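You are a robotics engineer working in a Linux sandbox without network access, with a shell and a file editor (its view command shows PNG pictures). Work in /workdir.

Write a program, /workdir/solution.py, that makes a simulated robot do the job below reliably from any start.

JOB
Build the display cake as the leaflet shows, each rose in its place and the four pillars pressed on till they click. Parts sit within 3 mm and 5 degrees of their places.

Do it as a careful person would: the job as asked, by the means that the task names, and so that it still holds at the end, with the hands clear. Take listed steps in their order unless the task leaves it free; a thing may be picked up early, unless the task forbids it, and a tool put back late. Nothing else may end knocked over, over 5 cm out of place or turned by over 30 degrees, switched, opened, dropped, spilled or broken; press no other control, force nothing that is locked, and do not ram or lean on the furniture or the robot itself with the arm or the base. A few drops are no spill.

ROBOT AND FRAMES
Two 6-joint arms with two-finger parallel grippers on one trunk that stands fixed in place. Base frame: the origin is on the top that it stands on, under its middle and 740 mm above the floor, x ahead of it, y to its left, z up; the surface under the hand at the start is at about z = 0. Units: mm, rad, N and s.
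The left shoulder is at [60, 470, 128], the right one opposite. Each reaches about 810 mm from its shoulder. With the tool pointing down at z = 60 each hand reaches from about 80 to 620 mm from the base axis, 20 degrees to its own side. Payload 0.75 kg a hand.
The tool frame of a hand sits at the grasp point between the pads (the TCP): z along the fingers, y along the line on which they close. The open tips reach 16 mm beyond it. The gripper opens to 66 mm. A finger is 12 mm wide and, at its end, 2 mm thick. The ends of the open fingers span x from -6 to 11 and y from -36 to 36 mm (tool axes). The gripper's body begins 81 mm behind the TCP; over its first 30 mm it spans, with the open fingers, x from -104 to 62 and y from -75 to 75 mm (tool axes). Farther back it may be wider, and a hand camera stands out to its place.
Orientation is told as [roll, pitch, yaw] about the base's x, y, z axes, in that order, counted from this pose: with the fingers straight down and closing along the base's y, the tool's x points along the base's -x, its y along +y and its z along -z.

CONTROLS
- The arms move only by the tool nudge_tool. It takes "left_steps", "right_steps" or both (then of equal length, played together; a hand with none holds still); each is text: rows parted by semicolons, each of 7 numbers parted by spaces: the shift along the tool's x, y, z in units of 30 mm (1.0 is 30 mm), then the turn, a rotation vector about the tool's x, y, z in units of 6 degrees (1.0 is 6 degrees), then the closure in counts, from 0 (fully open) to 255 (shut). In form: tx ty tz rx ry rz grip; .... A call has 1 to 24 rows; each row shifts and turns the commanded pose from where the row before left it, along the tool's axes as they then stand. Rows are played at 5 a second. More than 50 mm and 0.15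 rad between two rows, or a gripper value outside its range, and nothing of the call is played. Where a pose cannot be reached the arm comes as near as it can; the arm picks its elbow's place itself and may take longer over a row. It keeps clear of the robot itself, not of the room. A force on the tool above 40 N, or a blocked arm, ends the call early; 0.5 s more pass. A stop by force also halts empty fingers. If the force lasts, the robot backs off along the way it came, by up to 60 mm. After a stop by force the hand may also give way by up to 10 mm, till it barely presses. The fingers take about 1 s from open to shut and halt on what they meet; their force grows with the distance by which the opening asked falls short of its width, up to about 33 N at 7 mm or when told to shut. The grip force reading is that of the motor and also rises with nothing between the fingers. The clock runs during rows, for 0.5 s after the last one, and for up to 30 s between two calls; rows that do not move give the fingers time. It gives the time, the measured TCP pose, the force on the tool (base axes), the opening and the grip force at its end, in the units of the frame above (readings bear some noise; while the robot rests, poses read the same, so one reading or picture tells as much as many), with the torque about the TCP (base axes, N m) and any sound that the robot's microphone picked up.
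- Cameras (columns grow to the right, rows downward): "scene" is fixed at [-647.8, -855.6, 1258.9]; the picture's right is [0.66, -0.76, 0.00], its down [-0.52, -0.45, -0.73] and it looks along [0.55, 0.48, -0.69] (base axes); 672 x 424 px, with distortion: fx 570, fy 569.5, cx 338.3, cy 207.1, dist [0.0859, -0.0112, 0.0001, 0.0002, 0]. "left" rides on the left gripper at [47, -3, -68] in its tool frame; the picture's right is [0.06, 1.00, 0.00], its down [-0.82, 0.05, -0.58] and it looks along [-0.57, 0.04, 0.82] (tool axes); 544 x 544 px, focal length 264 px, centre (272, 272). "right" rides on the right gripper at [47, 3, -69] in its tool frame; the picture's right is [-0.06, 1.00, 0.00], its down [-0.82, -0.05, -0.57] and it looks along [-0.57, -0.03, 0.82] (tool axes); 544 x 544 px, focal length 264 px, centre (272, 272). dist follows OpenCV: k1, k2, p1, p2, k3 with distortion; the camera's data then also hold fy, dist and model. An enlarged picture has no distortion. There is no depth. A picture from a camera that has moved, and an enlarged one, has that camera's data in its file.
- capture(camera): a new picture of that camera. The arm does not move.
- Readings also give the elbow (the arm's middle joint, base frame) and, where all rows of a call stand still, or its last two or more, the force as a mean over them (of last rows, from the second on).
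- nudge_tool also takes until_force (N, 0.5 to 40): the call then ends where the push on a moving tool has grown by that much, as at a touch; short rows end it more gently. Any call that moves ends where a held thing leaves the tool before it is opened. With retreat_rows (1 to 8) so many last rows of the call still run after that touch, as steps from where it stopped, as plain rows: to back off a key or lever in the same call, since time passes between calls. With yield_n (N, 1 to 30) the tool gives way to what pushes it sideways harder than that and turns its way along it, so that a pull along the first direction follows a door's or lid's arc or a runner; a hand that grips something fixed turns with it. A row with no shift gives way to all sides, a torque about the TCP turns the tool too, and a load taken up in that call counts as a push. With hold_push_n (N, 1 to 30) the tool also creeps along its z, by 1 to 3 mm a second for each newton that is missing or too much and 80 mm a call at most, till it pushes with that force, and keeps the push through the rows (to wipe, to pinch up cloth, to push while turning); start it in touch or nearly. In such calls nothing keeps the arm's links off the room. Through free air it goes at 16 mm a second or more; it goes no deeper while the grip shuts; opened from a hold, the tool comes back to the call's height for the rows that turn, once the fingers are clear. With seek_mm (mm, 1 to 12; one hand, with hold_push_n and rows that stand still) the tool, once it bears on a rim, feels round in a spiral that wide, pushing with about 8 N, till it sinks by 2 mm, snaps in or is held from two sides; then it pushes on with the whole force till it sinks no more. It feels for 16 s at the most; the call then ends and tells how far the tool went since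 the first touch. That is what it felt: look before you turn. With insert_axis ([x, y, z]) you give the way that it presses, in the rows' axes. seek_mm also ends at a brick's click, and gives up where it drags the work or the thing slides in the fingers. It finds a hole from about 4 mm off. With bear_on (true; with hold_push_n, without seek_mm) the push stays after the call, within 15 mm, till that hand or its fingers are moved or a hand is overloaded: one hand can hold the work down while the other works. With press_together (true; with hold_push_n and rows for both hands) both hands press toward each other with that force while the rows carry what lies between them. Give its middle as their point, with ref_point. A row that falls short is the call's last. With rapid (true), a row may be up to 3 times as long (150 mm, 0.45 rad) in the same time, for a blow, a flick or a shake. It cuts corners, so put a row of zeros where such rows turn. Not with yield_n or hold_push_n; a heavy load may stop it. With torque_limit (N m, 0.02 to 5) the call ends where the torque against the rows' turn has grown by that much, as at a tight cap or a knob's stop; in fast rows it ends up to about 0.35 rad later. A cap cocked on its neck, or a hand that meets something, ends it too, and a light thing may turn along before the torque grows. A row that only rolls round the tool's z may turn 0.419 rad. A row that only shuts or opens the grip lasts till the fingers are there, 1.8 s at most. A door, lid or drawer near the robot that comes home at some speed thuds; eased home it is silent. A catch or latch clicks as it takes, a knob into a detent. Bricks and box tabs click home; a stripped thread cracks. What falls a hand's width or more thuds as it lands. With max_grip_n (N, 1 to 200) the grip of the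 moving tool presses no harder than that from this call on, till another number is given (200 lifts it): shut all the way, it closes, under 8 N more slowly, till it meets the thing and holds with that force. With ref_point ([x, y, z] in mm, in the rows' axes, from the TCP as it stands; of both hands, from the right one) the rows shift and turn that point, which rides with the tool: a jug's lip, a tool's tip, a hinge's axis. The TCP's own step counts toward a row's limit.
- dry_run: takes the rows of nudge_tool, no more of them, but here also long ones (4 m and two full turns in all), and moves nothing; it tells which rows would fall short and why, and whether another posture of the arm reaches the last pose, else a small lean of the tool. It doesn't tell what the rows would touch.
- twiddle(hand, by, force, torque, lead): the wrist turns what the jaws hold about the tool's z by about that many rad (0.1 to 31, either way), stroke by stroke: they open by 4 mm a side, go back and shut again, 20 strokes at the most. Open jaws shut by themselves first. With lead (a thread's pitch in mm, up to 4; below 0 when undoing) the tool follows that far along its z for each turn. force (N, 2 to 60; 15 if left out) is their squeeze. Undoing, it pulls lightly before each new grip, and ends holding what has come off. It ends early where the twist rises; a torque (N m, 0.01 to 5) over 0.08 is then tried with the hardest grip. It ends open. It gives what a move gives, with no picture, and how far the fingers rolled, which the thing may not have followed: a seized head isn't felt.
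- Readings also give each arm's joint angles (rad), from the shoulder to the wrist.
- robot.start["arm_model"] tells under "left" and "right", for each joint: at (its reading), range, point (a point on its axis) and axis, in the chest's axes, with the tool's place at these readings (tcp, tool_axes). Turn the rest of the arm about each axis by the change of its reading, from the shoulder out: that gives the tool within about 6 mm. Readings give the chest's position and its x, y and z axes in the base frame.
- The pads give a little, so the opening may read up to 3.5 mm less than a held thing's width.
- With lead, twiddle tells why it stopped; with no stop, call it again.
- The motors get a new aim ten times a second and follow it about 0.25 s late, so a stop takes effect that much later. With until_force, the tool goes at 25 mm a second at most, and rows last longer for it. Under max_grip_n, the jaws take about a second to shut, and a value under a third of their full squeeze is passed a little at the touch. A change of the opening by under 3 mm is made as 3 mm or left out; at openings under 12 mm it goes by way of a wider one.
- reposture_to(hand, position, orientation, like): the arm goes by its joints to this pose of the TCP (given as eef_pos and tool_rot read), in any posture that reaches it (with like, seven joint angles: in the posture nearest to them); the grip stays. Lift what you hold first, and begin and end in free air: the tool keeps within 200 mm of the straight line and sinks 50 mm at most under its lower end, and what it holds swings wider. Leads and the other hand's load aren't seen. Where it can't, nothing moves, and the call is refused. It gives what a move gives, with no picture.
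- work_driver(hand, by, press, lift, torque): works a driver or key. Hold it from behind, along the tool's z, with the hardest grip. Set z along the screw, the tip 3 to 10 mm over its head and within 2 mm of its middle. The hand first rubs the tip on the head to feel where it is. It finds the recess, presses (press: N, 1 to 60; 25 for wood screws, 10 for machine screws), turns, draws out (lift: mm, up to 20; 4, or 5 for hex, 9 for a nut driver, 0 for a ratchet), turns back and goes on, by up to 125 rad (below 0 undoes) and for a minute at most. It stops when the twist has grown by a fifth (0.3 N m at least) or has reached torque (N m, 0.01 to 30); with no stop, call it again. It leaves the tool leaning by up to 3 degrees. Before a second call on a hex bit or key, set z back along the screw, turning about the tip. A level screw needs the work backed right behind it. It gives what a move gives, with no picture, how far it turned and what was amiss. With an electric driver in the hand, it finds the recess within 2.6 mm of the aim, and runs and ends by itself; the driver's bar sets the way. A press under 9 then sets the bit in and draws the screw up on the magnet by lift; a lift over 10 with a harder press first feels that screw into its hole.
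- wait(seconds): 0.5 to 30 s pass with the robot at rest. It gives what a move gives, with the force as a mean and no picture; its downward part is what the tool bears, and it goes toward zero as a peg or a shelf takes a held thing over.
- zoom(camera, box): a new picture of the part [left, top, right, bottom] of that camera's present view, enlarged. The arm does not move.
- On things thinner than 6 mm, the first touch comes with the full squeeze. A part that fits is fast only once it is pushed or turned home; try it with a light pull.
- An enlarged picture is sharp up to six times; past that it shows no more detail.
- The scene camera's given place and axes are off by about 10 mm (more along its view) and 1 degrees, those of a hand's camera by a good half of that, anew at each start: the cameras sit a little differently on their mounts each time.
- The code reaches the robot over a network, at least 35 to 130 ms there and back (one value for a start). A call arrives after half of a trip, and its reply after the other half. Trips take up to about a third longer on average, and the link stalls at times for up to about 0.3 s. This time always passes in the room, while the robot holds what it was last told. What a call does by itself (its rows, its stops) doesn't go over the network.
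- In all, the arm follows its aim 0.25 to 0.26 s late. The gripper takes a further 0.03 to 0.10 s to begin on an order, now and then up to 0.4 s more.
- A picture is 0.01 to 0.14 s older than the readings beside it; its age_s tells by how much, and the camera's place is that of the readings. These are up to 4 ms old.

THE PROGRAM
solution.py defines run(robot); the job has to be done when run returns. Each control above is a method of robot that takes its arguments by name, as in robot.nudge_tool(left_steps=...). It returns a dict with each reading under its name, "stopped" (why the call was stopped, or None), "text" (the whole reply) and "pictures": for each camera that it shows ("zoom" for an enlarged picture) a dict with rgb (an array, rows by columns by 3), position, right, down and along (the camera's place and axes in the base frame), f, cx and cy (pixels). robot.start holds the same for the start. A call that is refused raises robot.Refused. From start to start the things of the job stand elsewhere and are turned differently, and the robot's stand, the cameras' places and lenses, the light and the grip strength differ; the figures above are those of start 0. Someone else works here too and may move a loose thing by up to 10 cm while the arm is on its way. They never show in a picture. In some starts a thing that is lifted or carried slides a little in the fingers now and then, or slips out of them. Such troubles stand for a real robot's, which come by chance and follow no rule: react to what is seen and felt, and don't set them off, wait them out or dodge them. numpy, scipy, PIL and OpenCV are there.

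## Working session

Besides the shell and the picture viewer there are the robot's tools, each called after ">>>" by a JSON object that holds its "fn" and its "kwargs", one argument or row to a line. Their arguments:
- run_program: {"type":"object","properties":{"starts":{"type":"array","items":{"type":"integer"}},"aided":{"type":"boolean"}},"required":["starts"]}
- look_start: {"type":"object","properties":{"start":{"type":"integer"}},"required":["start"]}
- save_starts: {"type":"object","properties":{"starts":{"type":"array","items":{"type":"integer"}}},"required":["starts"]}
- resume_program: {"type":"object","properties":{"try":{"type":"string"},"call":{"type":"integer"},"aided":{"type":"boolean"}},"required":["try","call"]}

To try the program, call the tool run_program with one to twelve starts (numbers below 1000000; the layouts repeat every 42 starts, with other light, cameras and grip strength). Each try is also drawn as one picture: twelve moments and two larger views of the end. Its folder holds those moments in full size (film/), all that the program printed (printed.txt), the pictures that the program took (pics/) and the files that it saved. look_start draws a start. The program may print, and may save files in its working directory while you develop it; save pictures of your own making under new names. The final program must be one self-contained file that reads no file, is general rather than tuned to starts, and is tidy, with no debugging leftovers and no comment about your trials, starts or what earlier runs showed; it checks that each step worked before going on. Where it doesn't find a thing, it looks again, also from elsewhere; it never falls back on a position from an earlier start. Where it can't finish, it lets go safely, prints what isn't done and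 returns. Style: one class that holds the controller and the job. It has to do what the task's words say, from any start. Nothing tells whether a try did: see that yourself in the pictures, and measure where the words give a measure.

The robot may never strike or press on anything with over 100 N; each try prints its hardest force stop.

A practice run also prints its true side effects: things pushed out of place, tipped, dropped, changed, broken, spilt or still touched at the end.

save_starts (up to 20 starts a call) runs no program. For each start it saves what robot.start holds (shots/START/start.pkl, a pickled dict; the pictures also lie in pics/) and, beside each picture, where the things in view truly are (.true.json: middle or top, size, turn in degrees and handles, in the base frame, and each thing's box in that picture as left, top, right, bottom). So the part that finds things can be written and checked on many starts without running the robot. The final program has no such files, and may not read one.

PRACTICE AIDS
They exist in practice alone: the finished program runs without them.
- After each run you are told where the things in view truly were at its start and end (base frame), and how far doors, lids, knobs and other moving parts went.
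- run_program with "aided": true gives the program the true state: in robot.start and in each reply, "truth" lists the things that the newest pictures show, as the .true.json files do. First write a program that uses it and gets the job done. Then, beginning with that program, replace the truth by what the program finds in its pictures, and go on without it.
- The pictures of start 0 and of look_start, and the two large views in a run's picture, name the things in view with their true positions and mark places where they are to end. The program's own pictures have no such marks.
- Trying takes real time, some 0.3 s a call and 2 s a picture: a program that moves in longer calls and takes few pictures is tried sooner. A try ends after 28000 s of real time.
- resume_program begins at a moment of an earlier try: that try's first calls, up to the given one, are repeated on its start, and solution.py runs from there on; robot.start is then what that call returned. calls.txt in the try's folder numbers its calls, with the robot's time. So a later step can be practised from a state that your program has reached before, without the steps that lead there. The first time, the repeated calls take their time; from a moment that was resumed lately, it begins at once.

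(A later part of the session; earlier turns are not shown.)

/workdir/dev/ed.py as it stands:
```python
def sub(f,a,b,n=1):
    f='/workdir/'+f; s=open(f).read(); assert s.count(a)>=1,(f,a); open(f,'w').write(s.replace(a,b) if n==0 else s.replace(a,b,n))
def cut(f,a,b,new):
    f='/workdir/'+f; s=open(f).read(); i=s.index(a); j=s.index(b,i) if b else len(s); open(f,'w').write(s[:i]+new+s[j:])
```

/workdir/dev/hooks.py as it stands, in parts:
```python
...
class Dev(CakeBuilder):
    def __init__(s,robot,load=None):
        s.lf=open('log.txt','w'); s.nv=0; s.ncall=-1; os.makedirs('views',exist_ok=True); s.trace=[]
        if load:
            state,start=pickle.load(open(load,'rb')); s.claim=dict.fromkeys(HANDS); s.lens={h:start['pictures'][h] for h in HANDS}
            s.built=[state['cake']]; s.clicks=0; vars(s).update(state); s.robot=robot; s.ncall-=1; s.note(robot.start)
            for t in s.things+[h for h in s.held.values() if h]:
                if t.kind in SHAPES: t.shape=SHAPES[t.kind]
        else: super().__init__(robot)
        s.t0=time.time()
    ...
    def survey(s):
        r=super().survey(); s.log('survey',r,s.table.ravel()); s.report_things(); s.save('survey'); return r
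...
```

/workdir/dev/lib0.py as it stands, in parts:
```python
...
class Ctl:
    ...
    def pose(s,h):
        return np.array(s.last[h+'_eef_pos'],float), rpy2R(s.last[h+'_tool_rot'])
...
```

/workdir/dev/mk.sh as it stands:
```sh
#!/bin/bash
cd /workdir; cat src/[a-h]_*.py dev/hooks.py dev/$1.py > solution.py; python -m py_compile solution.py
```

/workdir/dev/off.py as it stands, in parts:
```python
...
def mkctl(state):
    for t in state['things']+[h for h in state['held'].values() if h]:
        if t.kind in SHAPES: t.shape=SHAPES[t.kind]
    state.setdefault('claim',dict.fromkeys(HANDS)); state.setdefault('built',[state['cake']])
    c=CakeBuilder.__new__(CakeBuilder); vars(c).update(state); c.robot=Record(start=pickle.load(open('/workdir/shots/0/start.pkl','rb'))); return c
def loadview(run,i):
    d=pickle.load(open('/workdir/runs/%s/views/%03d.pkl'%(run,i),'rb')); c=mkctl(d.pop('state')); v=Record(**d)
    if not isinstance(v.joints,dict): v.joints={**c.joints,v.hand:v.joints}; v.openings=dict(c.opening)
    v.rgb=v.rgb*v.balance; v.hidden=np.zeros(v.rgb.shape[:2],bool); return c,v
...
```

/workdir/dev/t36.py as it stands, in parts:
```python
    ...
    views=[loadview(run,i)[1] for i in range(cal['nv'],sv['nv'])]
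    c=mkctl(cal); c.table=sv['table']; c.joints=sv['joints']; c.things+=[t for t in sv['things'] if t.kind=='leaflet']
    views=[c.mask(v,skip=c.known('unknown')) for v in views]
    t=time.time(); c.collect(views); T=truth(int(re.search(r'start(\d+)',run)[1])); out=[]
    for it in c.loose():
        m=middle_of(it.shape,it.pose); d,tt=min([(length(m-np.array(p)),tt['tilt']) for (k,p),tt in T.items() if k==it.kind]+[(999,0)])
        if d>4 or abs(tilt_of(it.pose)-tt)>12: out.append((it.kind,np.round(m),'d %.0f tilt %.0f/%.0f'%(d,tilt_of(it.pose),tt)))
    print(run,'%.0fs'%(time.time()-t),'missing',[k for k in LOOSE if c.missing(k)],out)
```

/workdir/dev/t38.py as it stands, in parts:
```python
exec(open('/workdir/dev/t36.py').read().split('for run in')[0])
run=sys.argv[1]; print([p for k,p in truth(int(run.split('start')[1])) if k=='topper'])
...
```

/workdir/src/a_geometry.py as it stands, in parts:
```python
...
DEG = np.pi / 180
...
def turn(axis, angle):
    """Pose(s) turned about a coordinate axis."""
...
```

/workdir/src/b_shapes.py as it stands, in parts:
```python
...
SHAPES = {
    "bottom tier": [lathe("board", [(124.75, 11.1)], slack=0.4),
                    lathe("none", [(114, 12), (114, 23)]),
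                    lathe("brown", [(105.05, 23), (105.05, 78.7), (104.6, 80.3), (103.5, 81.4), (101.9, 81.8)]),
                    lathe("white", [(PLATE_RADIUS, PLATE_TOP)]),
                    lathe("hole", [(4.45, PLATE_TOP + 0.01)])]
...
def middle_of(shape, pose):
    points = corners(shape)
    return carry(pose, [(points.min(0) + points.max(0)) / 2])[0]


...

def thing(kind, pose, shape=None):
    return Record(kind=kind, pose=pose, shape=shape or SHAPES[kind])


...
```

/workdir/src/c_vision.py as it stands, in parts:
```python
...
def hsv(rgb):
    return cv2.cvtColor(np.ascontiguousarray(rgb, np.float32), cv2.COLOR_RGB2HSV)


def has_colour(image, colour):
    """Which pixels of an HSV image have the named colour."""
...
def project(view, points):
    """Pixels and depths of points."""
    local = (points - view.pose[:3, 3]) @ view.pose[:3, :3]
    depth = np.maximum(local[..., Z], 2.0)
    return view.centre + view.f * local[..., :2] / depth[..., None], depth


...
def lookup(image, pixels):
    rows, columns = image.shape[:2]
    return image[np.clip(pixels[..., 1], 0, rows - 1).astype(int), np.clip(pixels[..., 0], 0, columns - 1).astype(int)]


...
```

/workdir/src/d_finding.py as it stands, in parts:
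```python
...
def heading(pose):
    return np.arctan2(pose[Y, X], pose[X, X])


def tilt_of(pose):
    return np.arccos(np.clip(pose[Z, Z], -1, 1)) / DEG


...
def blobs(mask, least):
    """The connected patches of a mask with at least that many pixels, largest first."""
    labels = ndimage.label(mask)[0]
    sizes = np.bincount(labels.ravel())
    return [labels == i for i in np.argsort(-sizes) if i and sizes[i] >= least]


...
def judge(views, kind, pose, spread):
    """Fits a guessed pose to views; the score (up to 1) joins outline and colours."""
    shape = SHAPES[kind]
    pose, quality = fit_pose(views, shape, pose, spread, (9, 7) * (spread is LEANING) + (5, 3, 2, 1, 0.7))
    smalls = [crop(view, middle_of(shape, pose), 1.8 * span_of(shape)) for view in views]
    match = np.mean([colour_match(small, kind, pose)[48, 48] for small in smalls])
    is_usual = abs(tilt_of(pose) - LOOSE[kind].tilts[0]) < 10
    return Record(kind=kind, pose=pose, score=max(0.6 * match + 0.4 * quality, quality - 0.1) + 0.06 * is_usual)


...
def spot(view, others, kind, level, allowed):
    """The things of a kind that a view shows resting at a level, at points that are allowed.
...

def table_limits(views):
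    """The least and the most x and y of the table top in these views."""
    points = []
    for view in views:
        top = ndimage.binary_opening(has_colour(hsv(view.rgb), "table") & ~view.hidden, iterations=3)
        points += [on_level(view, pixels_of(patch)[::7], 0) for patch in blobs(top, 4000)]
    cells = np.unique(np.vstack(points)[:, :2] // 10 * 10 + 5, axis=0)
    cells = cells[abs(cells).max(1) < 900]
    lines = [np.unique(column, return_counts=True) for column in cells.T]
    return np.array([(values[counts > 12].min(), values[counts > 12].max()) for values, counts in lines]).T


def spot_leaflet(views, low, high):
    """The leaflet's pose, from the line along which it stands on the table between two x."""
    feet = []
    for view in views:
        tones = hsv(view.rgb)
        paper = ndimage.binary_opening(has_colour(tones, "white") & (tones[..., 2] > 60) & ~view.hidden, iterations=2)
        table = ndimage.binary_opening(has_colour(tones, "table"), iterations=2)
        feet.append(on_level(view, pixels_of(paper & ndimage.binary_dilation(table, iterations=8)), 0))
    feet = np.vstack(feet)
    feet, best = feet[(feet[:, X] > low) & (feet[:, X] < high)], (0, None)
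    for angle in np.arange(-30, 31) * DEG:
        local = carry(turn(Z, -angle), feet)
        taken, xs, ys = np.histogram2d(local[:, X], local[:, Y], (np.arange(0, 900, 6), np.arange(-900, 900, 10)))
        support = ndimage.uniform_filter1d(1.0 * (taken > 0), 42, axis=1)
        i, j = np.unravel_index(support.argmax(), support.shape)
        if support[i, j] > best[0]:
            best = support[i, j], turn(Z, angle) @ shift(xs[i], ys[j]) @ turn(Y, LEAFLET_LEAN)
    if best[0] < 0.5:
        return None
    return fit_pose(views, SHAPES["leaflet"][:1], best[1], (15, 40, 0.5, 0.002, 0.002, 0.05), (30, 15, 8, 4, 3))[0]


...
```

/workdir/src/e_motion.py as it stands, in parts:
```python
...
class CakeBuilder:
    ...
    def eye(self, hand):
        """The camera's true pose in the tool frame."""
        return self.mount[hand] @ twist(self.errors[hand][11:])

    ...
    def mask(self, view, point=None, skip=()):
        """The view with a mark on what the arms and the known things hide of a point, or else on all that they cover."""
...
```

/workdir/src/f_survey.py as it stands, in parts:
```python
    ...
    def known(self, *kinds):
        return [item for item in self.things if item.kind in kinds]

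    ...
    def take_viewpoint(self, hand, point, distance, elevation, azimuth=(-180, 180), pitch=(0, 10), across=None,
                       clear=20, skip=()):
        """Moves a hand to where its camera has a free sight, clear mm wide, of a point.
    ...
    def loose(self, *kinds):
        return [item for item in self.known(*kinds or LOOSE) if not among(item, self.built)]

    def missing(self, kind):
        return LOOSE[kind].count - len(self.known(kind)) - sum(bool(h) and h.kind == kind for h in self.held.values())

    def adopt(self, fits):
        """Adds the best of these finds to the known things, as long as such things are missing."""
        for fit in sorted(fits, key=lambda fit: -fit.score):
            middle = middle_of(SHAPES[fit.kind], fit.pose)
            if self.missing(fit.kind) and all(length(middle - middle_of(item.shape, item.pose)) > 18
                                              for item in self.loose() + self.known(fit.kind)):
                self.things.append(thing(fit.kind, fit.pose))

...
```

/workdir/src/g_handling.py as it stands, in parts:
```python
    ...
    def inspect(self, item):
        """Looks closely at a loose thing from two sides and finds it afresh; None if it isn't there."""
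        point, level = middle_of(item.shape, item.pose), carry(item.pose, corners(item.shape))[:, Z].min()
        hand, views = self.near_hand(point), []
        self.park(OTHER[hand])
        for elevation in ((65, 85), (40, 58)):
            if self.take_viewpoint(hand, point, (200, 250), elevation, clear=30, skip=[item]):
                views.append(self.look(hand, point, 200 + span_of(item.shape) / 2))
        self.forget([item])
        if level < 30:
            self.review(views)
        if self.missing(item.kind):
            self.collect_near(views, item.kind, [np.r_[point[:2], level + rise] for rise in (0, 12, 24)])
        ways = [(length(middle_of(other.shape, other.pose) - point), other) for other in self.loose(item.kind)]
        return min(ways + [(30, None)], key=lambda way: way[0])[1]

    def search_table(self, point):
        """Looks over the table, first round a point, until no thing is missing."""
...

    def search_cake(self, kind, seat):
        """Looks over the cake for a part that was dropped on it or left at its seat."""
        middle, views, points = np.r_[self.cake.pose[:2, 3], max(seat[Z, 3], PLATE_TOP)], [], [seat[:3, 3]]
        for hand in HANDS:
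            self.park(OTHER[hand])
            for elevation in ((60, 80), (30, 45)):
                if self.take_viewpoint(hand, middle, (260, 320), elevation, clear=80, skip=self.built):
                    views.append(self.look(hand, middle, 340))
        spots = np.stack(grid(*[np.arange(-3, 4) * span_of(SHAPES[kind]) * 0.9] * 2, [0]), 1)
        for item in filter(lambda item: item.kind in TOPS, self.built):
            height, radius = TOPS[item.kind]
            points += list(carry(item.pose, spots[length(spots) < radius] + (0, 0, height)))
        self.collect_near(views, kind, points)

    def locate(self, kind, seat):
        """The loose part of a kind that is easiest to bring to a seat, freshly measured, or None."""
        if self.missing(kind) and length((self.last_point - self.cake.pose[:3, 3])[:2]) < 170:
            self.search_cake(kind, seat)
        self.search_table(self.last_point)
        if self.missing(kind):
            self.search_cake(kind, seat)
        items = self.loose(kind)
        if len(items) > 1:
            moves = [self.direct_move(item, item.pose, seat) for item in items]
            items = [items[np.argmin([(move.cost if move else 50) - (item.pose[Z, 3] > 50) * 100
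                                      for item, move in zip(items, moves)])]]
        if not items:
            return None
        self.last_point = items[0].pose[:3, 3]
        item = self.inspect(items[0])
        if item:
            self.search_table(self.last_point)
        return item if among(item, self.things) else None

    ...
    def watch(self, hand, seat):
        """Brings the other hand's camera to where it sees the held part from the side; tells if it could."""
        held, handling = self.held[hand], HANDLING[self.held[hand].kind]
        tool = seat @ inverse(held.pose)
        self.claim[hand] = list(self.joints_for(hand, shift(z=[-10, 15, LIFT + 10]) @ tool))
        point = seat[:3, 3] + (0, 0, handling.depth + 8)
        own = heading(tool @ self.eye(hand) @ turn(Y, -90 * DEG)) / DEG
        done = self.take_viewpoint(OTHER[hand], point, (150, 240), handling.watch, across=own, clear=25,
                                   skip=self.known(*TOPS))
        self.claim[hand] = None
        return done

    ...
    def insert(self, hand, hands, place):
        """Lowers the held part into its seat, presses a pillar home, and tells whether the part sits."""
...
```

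View /workdir/v/a.png

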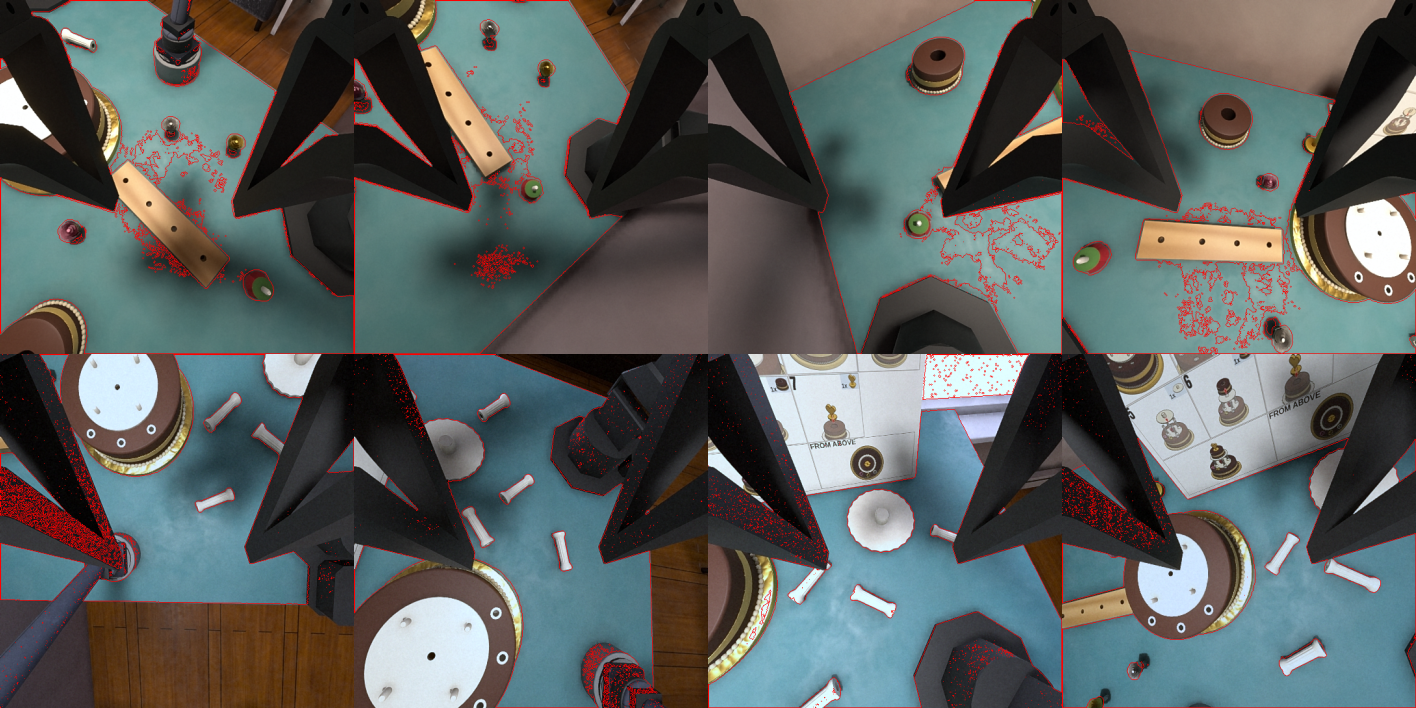

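```bash
cd /workdir; python3 - <<'E'
import sys; sys.path.insert(0,'dev')
from ed import sub,cut
f='src/d_finding.py'
cut(f,'def table_limits(','def spot_leaflet(','''def table_limits(views):
    """The least and the most x and y of the table top, as these views show it."""
    xs = np.arange(-895, 900, 10.0)
    cells, seen = np.stack([*np.meshgrid(xs, xs, indexing="ij"), np.zeros((len(xs),) * 2)], -1), False
    for view in views:
        pixels, depth = project(view, cells)
        tones = hsv(view.rgb)
        top = ndimage.binary_opening(has_colour(tones, "table") & (tones[..., 2] < 240) & ~view.hidden, iterations=3)
        seen = seen | (lookup(top, pixels) & (depth > 50) & (abs(pixels / len(top) - 0.5).max(-1) < 0.5))
    top = blobs(ndimage.binary_opening(seen), 1)[0]
    return np.array([xs[top.sum(axis) > 12][[0, -1]] for axis in (1, 0)]).T


''')
sub('src/b_shapes.py','''def thing(kind, pose, shape=None):
    return Record(kind=kind, pose=pose, shape=shape or SHAPES[kind])''','''def thing(kind, pose, shape=None, is_sure=True):
    return Record(kind=kind, pose=pose, shape=shape or SHAPES[kind], is_sure=is_sure)''')
sub('src/f_survey.py','self.things.append(thing(fit.kind, fit.pose))','self.things.append(thing(fit.kind, fit.pose, is_sure=fit.score > 0.7))')
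f='src/g_handling.py'
sub(f,'''        return min(ways + [(30, None)], key=lambda way: way[0])[1]
''','''        found = min(ways + [(30, None)], key=lambda way: way[0])[1]
        if found:
            found.is_sure = True
        return found
''')
sub(f,'''    def search_cake(self''','''    def take_stock(self):
        """Searches the table for missing things and has a closer look at doubtful ones."""
        for _ in range(12):
            self.search_table(self.last_point)
            doubtful = [item for item in self.loose() if not item.is_sure]
            if not doubtful:
                break
            self.inspect(doubtful[0])

    def search_cake(self''')
sub(f,'''        self.search_table(self.last_point)
        if self.missing(kind):''','''        self.take_stock()
        if self.missing(kind):''')
sub(f,'''        if item:
            self.search_table(self.last_point)
''','''        if item:
            self.take_stock()
''')
sub('dev/hooks.py',"if t.kind in SHAPES: t.shape=SHAPES[t.kind]","if t.kind in SHAPES: t.shape=SHAPES[t.kind]\n                vars(t).setdefault('is_sure',True)")
sub('dev/t36.py',"c=mkctl(cal); c.table=sv['table']; c.joints","c=mkctl(cal); c.joints")
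sub('dev/t36.py',"    t=time.time(); c.collect","    c.table=table_limits(views); print(c.table.ravel(),sv['table'].ravel())\n    t=time.time(); c.collect")
sub('dev/t36.py',"if d>4 or","if d>10 or not it.is_sure or")
sub('dev/t36.py',"(it.kind,np.round(m),","(it.kind,it.is_sure,np.round(m),")
E
python3 dev/t36.py 020_start0 020_start1 020_start3 020_start5 020_start13 017_start2
```

```text
[-115. -625.  675.  635.] [-115. -625.  675.  635.]
020_start0 14s missing [] []
[ -65. -675.  725.  575.] [ -65. -675.  725.  575.]
020_start1 42s missing [] [('white rose', np.True_, array([586.,  89.,  12.]), 'd 19 tilt 55/0')]
[-115. -675.  675.  575.] [-125. -895.  895.  575.]
020_start3 46s missing ['topper'] [('yellow rose', np.True_, array([ 61., 219.,  12.]), 'd 17 tilt 55/0')]
[ -65. -675.  725.  575.] [ -65. -675.  735.  585.]
020_start5 25s missing [] []
[ -65. -675.  725.  575.] [ -65. -685.  735.  585.]
020_start13 14s missing [] []
[ -65. -575.  725.  675.] [ -65. -575.  725.  685.]
017_start2 14s missing [] [('top tier', np.False_, array([553., 179.,  24.]), 'd 2 tilt 0/0')]
```

```bash
cd /workdir; cat > dev/t37.py <<'E'
exec(open('/workdir/dev/off.py').read())
_j=judge; _g=guesses_near
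def guesses_near(*a):
    r=_g(*a); print('  guesses',[(round(m,2),int(tilt_of(p))) for m,p in r]); return r
def judge(views,kind,pose,sp):
    r=_j(views,kind,pose,sp); print('     ',len(views),int(tilt_of(pose)),'%.2f'%r.score,end=''); return r
for run,kind in (('020_start3','yellow rose'),('020_start1','white rose')):
    cal=pickle.load(open(f'/workdir/runs/{run}/cal.pkl','rb'))[0]; sv=pickle.load(open(f'/workdir/runs/{run}/survey.pkl','rb'))[0]
    views=[loadview(run,i)[1] for i in range(cal['nv'],sv['nv'])]
    c=mkctl(cal); c.table=table_limits([c.mask(v,skip=c.known('unknown')) for v in views]); c.joints=sv['joints']; c.things+=[t for t in sv['things'] if t.kind in('leaflet','block','top tier','upper plate','pillar')]
    views=[c.mask(v,skip=c.known('unknown')) for v in views]
    for i,v in enumerate(views):
        for f in spot(v,views[:i]+views[i+1:],kind,0,c.on_table):
            m=middle_of(SHAPES[kind],f.pose); print('\n=>',i,np.round(m),'tilt %.0f score %.2f'%(tilt_of(f.pose),f.score))
E
python3 dev/t37.py | cut -c1-250 | head -40
```

```text
  guesses [(np.float64(0.89), 54), (np.float64(0.89), 54), (np.float64(0.89), 54), (np.float64(0.87), 0), (np.float64(0.75), 90), (np.float64(0.73), 90), (np.float64(0.73), 90)]
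      2 54 0.87      2 54 0.81      2 54 0.87      2 0 0.85      2 90 0.58      2 90 0.53      2 90 0.60
=> 0 [ 61. 219.  12.] tilt 55 score 0.87
  guesses [(np.float64(0.93), 0), (np.float64(0.9), 54), (np.float64(0.89), 54), (np.float64(0.88), 90), (np.float64(0.87), 54), (np.float64(0.83), 90), (np.float64(0.82), 90)]
      3 0 0.71      3 54 0.52      3 54 0.38      3 90 0.44      3 54 0.65      3 90 0.45      3 90 0.42
=> 1 [ 75. 227.  18.] tilt 0 score 0.71
  guesses [(np.float64(0.63), 54), (np.float64(0.63), 54), (np.float64(0.61), 54), (np.float64(0.61), 90), (np.float64(0.61), 138), (np.float64(0.6), 90), (np.float64(0.59), 138), (np.float64(0.58), 138), (np.float64(0.58), 90), (np.float64(0.57), 0)
      1 54 0.38      1 54 0.37      1 54 0.38      1 90 0.38      1 138 0.40      1 90 0.39      1 138 0.38      1 138 0.38      1 90 0.38      1 0 0.51
=> 3 [491.  23.  18.] tilt 0 score 0.51
  guesses [(np.float64(0.61), 54), (np.float64(0.61), 54), (np.float64(0.58), 54), (np.float64(0.58), 0), (np.float64(0.58), 90), (np.float64(0.57), 90), (np.float64(0.56), 138), (np.float64(0.56), 90), (np.float64(0.56), 138), (np.float64(0.54), 138
      3 54 0.30      3 54 0.23      3 54 0.44      3 0 0.70      3 90 0.25      3 90 0.11      3 138 0.07      3 90 0.21      3 138 0.06      3 138 0.01      3 180 -0.00
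=> 7 [ 75. 227.  18.] tilt 0 score 0.70
  guesses [(np.float64(0.73), 0), (np.float64(0.63), 54), (np.float64(0.61), 54), (np.float64(0.6), 54), (np.float64(0.51), 90), (np.float64(0.5), 90), (np.float64(0.5), 90)]
      2 0 0.20      2 54 0.09      2 54 0.09      2 54 0.08      2 90 0.07      2 90 0.04      2 90 0.05  guesses [(np.float64(0.62), 0), (np.float64(0.59), 54), (np.float64(0.58), 54), (np.float64(0.55), 54), (np.float64(0.5), 90), (np.float64(0.5),
      3 0 0.15      3 54 0.05      3 54 0.15      3 54 0.08      3 90 0.01      3 90 0.06      3 90 0.03  guesses [(np.float64(0.33), 54), (np.float64(0.31), 90), (np.float64(0.29), 54), (np.float64(0.29), 90), (np.float64(0.28), 90), (np.float64(0.2
  guesses [(np.float64(0.32), 54), (np.float64(0.32), 90), (np.float64(0.3), 90), (np.float64(0.29), 90), (np.float64(0.27), 54), (np.float64(0.26), 54), (np.float64(0.2), 0), (np.float64(0.15), 138), (np.float64(0.14), 138), (np.float64(0.13), 138),
  guesses [(np.float64(0.81), 0), (np.float64(0.75), 54), (np.float64(0.69), 54), (np.float64(0.69), 54), (np.float64(0.67), 90), (np.float64(0.58), 90), (np.float64(0.57), 90)]
      3 0 0.11      3 54 0.05      3 54 0.02      3 54 0.06      3 90 0.09      3 90 0.04      3 90 0.18  guesses [(np.float64(0.23), 90), (np.float64(0.22), 90), (np.float64(0.21), 90), (np.float64(0.2), 54), (np.float64(0.2), 138), (np.float64(0.2)
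  guesses [(np.float64(0.37), 90), (np.float64(0.28), 90), (np.float64(0.24), 90), (np.float64(0.24), 138), (np.float64(0.23), 138), (np.float64(0.2), 138), (np.float64(0.18), 54), (np.float64(0.18), 54), (np.float64(0.17), 180), (np.float64(0.16), 5
  guesses [(np.float64(0.72), 54), (np.float64(0.71), 54), (np.float64(0.7), 54), (np.float64(0.6), 0), (np.float64(0.57), 90), (np.float64(0.51), 180), (np.float64(0.51), 90), (np.float64(0.5), 90), (np.float64(0.48), 138), (np.float64(0.48), 138), 
      3 54 0.42      3 54 0.42      3 54 0.47      3 0 0.47      3 90 0.24      3 180 0.15      3 90 0.23      3 90 0.26      3 138 0.08      3 138 0.12      3 138 0.09  guesses [(np.float64(0.71), 54), (np.float64(0.67), 54), (np.float64(0.67), 0), 
      3 54 0.03      3 54 0.13      3 0 0.11      3 54 0.02      3 90 0.03      3 90 -0.02      3 90 -0.04      3 138 -0.04      3 138 -0.02  guesses [(np.float64(0.29), 138), (np.float64(0.29), 54), (np.float64(0.28), 138), (np.float64(0.28), 90), (
  guesses [(np.float64(0.39), 90), (np.float64(0.36), 54), (np.float64(0.35), 54), (np.float64(0.35), 90), (np.float64(0.35), 90), (np.float64(0.33), 54), (np.float64(0.29), 0), (np.float64(0.28), 138), (np.float64(0.28), 138), (np.float64(0.27), 138
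  guesses [(np.float64(0.37), 90), (np.float64(0.37), 54), (np.float64(0.36), 90), (np.float64(0.35), 54), (np.float64(0.35), 54), (np.float64(0.35), 90), (np.float64(0.31), 0), (np.float64(0.29), 138), (np.float64(0.29), 138), (np.float64(0.28), 138
  guesses [(np.float64(0.57), 0), (np.float64(0.56), 54), (np.float64(0.54), 90), (np.float64(0.53), 54), (np.float64(0.53), 54), (np.float64(0.52), 90), (np.float64(0.5), 90), (np.float64(0.36), 138), (np.float64(0.32), 138), (np.float64(0.32), 138)
      3 0 -0.02      3 54 0.01      3 90 -0.00      3 54 0.06      3 54 -0.00      3 90 0.12      3 90 0.06  guesses [(np.float64(0.62), 0), (np.float64(0.54), 54), (np.float64(0.52), 54), (np.float64(0.52), 54), (np.float64(0.49), 90), (np.float64(0
      3 0 0.01      3 54 -0.07      3 54 -0.07      3 54 -0.09      3 90 -0.08      3 90 -0.06      3 90 -0.05  guesses [(np.float64(0.52), 90), (np.float64(0.45), 90), (np.float64(0.41), 54), (np.float64(0.39), 54), (np.float64(0.39), 54), (np.float
      3 90 0.09  guesses [(np.float64(0.96), 0), (np.float64(0.89), 54), (np.float64(0.87), 54), (np.float64(0.87), 54), (np.float64(0.74), 90), (np.float64(0.72), 90), (np.float64(0.72), 90)]
      2 0 0.85      2 54 0.84      2 54 0.87      2 54 0.90      2 90 0.63      2 90 0.60      2 90 0.65  guesses [(np.float64(0.48), 90), (np.float64(0.48), 90), (np.float64(0.48), 54), (np.float64(0.48), 90), (np.float64(0.47), 54), (np.float64(0.4
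      3 90 0.07      3 90 0.16      3 54 0.17      3 90 0.14      3 54 0.08      3 54 0.21  guesses [(np.float64(0.3), 90), (np.float64(0.29), 54), (np.float64(0.29), 54), (np.float64(0.28), 90), (np.float64(0.28), 54), (np.float64(0.28), 90), (np.fl
  guesses [(np.float64(0.64), 0), (np.float64(0.59), 54), (np.float64(0.59), 54), (np.float64(0.58), 54), (np.float64(0.48), 90), (np.float64(0.46), 90), (np.float64(0.46), 90)]
      3 0 0.01      3 54 -0.05      3 54 -0.09      3 54 -0.08      3 90 -0.06      3 90 -0.09      3 90 -0.08  guesses [(np.float64(0.47), 90), (np.float64(0.46), 90), (np.float64(0.45), 54), (np.float64(0.44), 54), (np.float64(0.44), 90), (np.float
      3 90 0.08      3 90 0.10  guesses [(np.float64(0.23), 54), (np.float64(0.23), 54), (np.float64(0.21), 90), (np.float64(0.2), 54), (np.float64(0.19), 90), (np.float64(0.19), 90), (np.float64(0.18), 138), (np.float64(0.18), 138), (np.float64(0.18
  guesses [(np.float64(0.54), 54), (np.float64(0.54), 54), (np.float64(0.54), 0), (np.float64(0.53), 54), (np.float64(0.49), 90), (np.float64(0.49), 90), (np.float64(0.47), 90), (np.float64(0.37), 138), (np.float64(0.35), 138), (np.float64(0.31), 138
      3 54 -0.07      3 54 -0.07      3 0 0.01      3 54 -0.07      3 90 -0.09      3 90 -0.08      3 90 -0.08  guesses [(np.float64(0.17), 90), (np.float64(0.16), 90), (np.float64(0.15), 54), (np.float64(0.15), 90), (np.float64(0.13), 54), (np.float

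=> 2 [586.  89.  12.] tilt 55 score 0.90
  guesses [(np.float64(0.41), 90), (np.float64(0.39), 90), (np.float64(0.37), 90), (np.float64(0.36), 54), (np.float64(0.36), 54), (np.float64(0.35), 54), (np.float64(0.31), 0), (np.float64(0.29), 180), (np.float64(0.28), 138), (np.float64(0.28), 138
  guesses [(np.float64(0.41), 54), (np.float64(0.41), 90), (np.float64(0.39), 90), (np.float64(0.39), 54), (np.float64(0.37), 54), (np.float64(0.37), 90), (np.float64(0.32), 0), (np.float64(0.26), 138), (np.float64(0.24), 138), (np.float64(0.22), 138
  guesses [(np.float64(0.38), 54), (np.float64(0.33), 90), (np.float64(0.33), 54), (np.float64(0.32), 54), (np.float64(0.31), 90), (np.float64(0.3), 90), (np.float64(0.28), 0), (np.float64(0.22), 138), (np.float64(0.22), 138), (np.float64(0.21), 138)
```

```bash
cd /workdir; python3 - <<'E'
import sys; sys.path.insert(0,'dev')
from ed import sub,cut
sub('src/d_finding.py',"    return Record(kind=kind, pose=pose, score=max(0.6 * match + 0.4 * quality, quality - 0.1) + 0.06 * is_usual)",
"""    score = max(0.6 * match + 0.4 * quality, quality - 0.1) + 0.06 * is_usual
    return Record(kind=kind, pose=pose, score=score, is_sure=is_usual and score > 0.7)""")
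sub('src/f_survey.py','is_sure=fit.score > 0.7','is_sure=fit.is_sure')
sub('src/g_handling.py','''        for elevation in ((65, 85), (40, 58)):
            if self.take_viewpoint(hand, point, (200, 250), elevation, clear=30, skip=[item]):
''','''        for elevation in ((68, 86), (38, 54)):
            across = azimuth_of(point - views[0].pose[:3, 3]) if views else None
            if self.take_viewpoint(hand, point, (200, 250), elevation, across=across, clear=30, skip=[item]):
''')
sub('src/g_handling.py','own = heading(tool @ self.eye(hand) @ turn(Y, -90 * DEG)) / DEG','own = azimuth_of((tool @ self.eye(hand))[:3, Z])')
sub('src/d_finding.py','''def tilt_of(''','''def azimuth_of(direction):
    return np.arctan2(direction[Y], direction[X]) / DEG


def tilt_of(''')
E
dev/mk.sh x6
```

```text
(no output)
```

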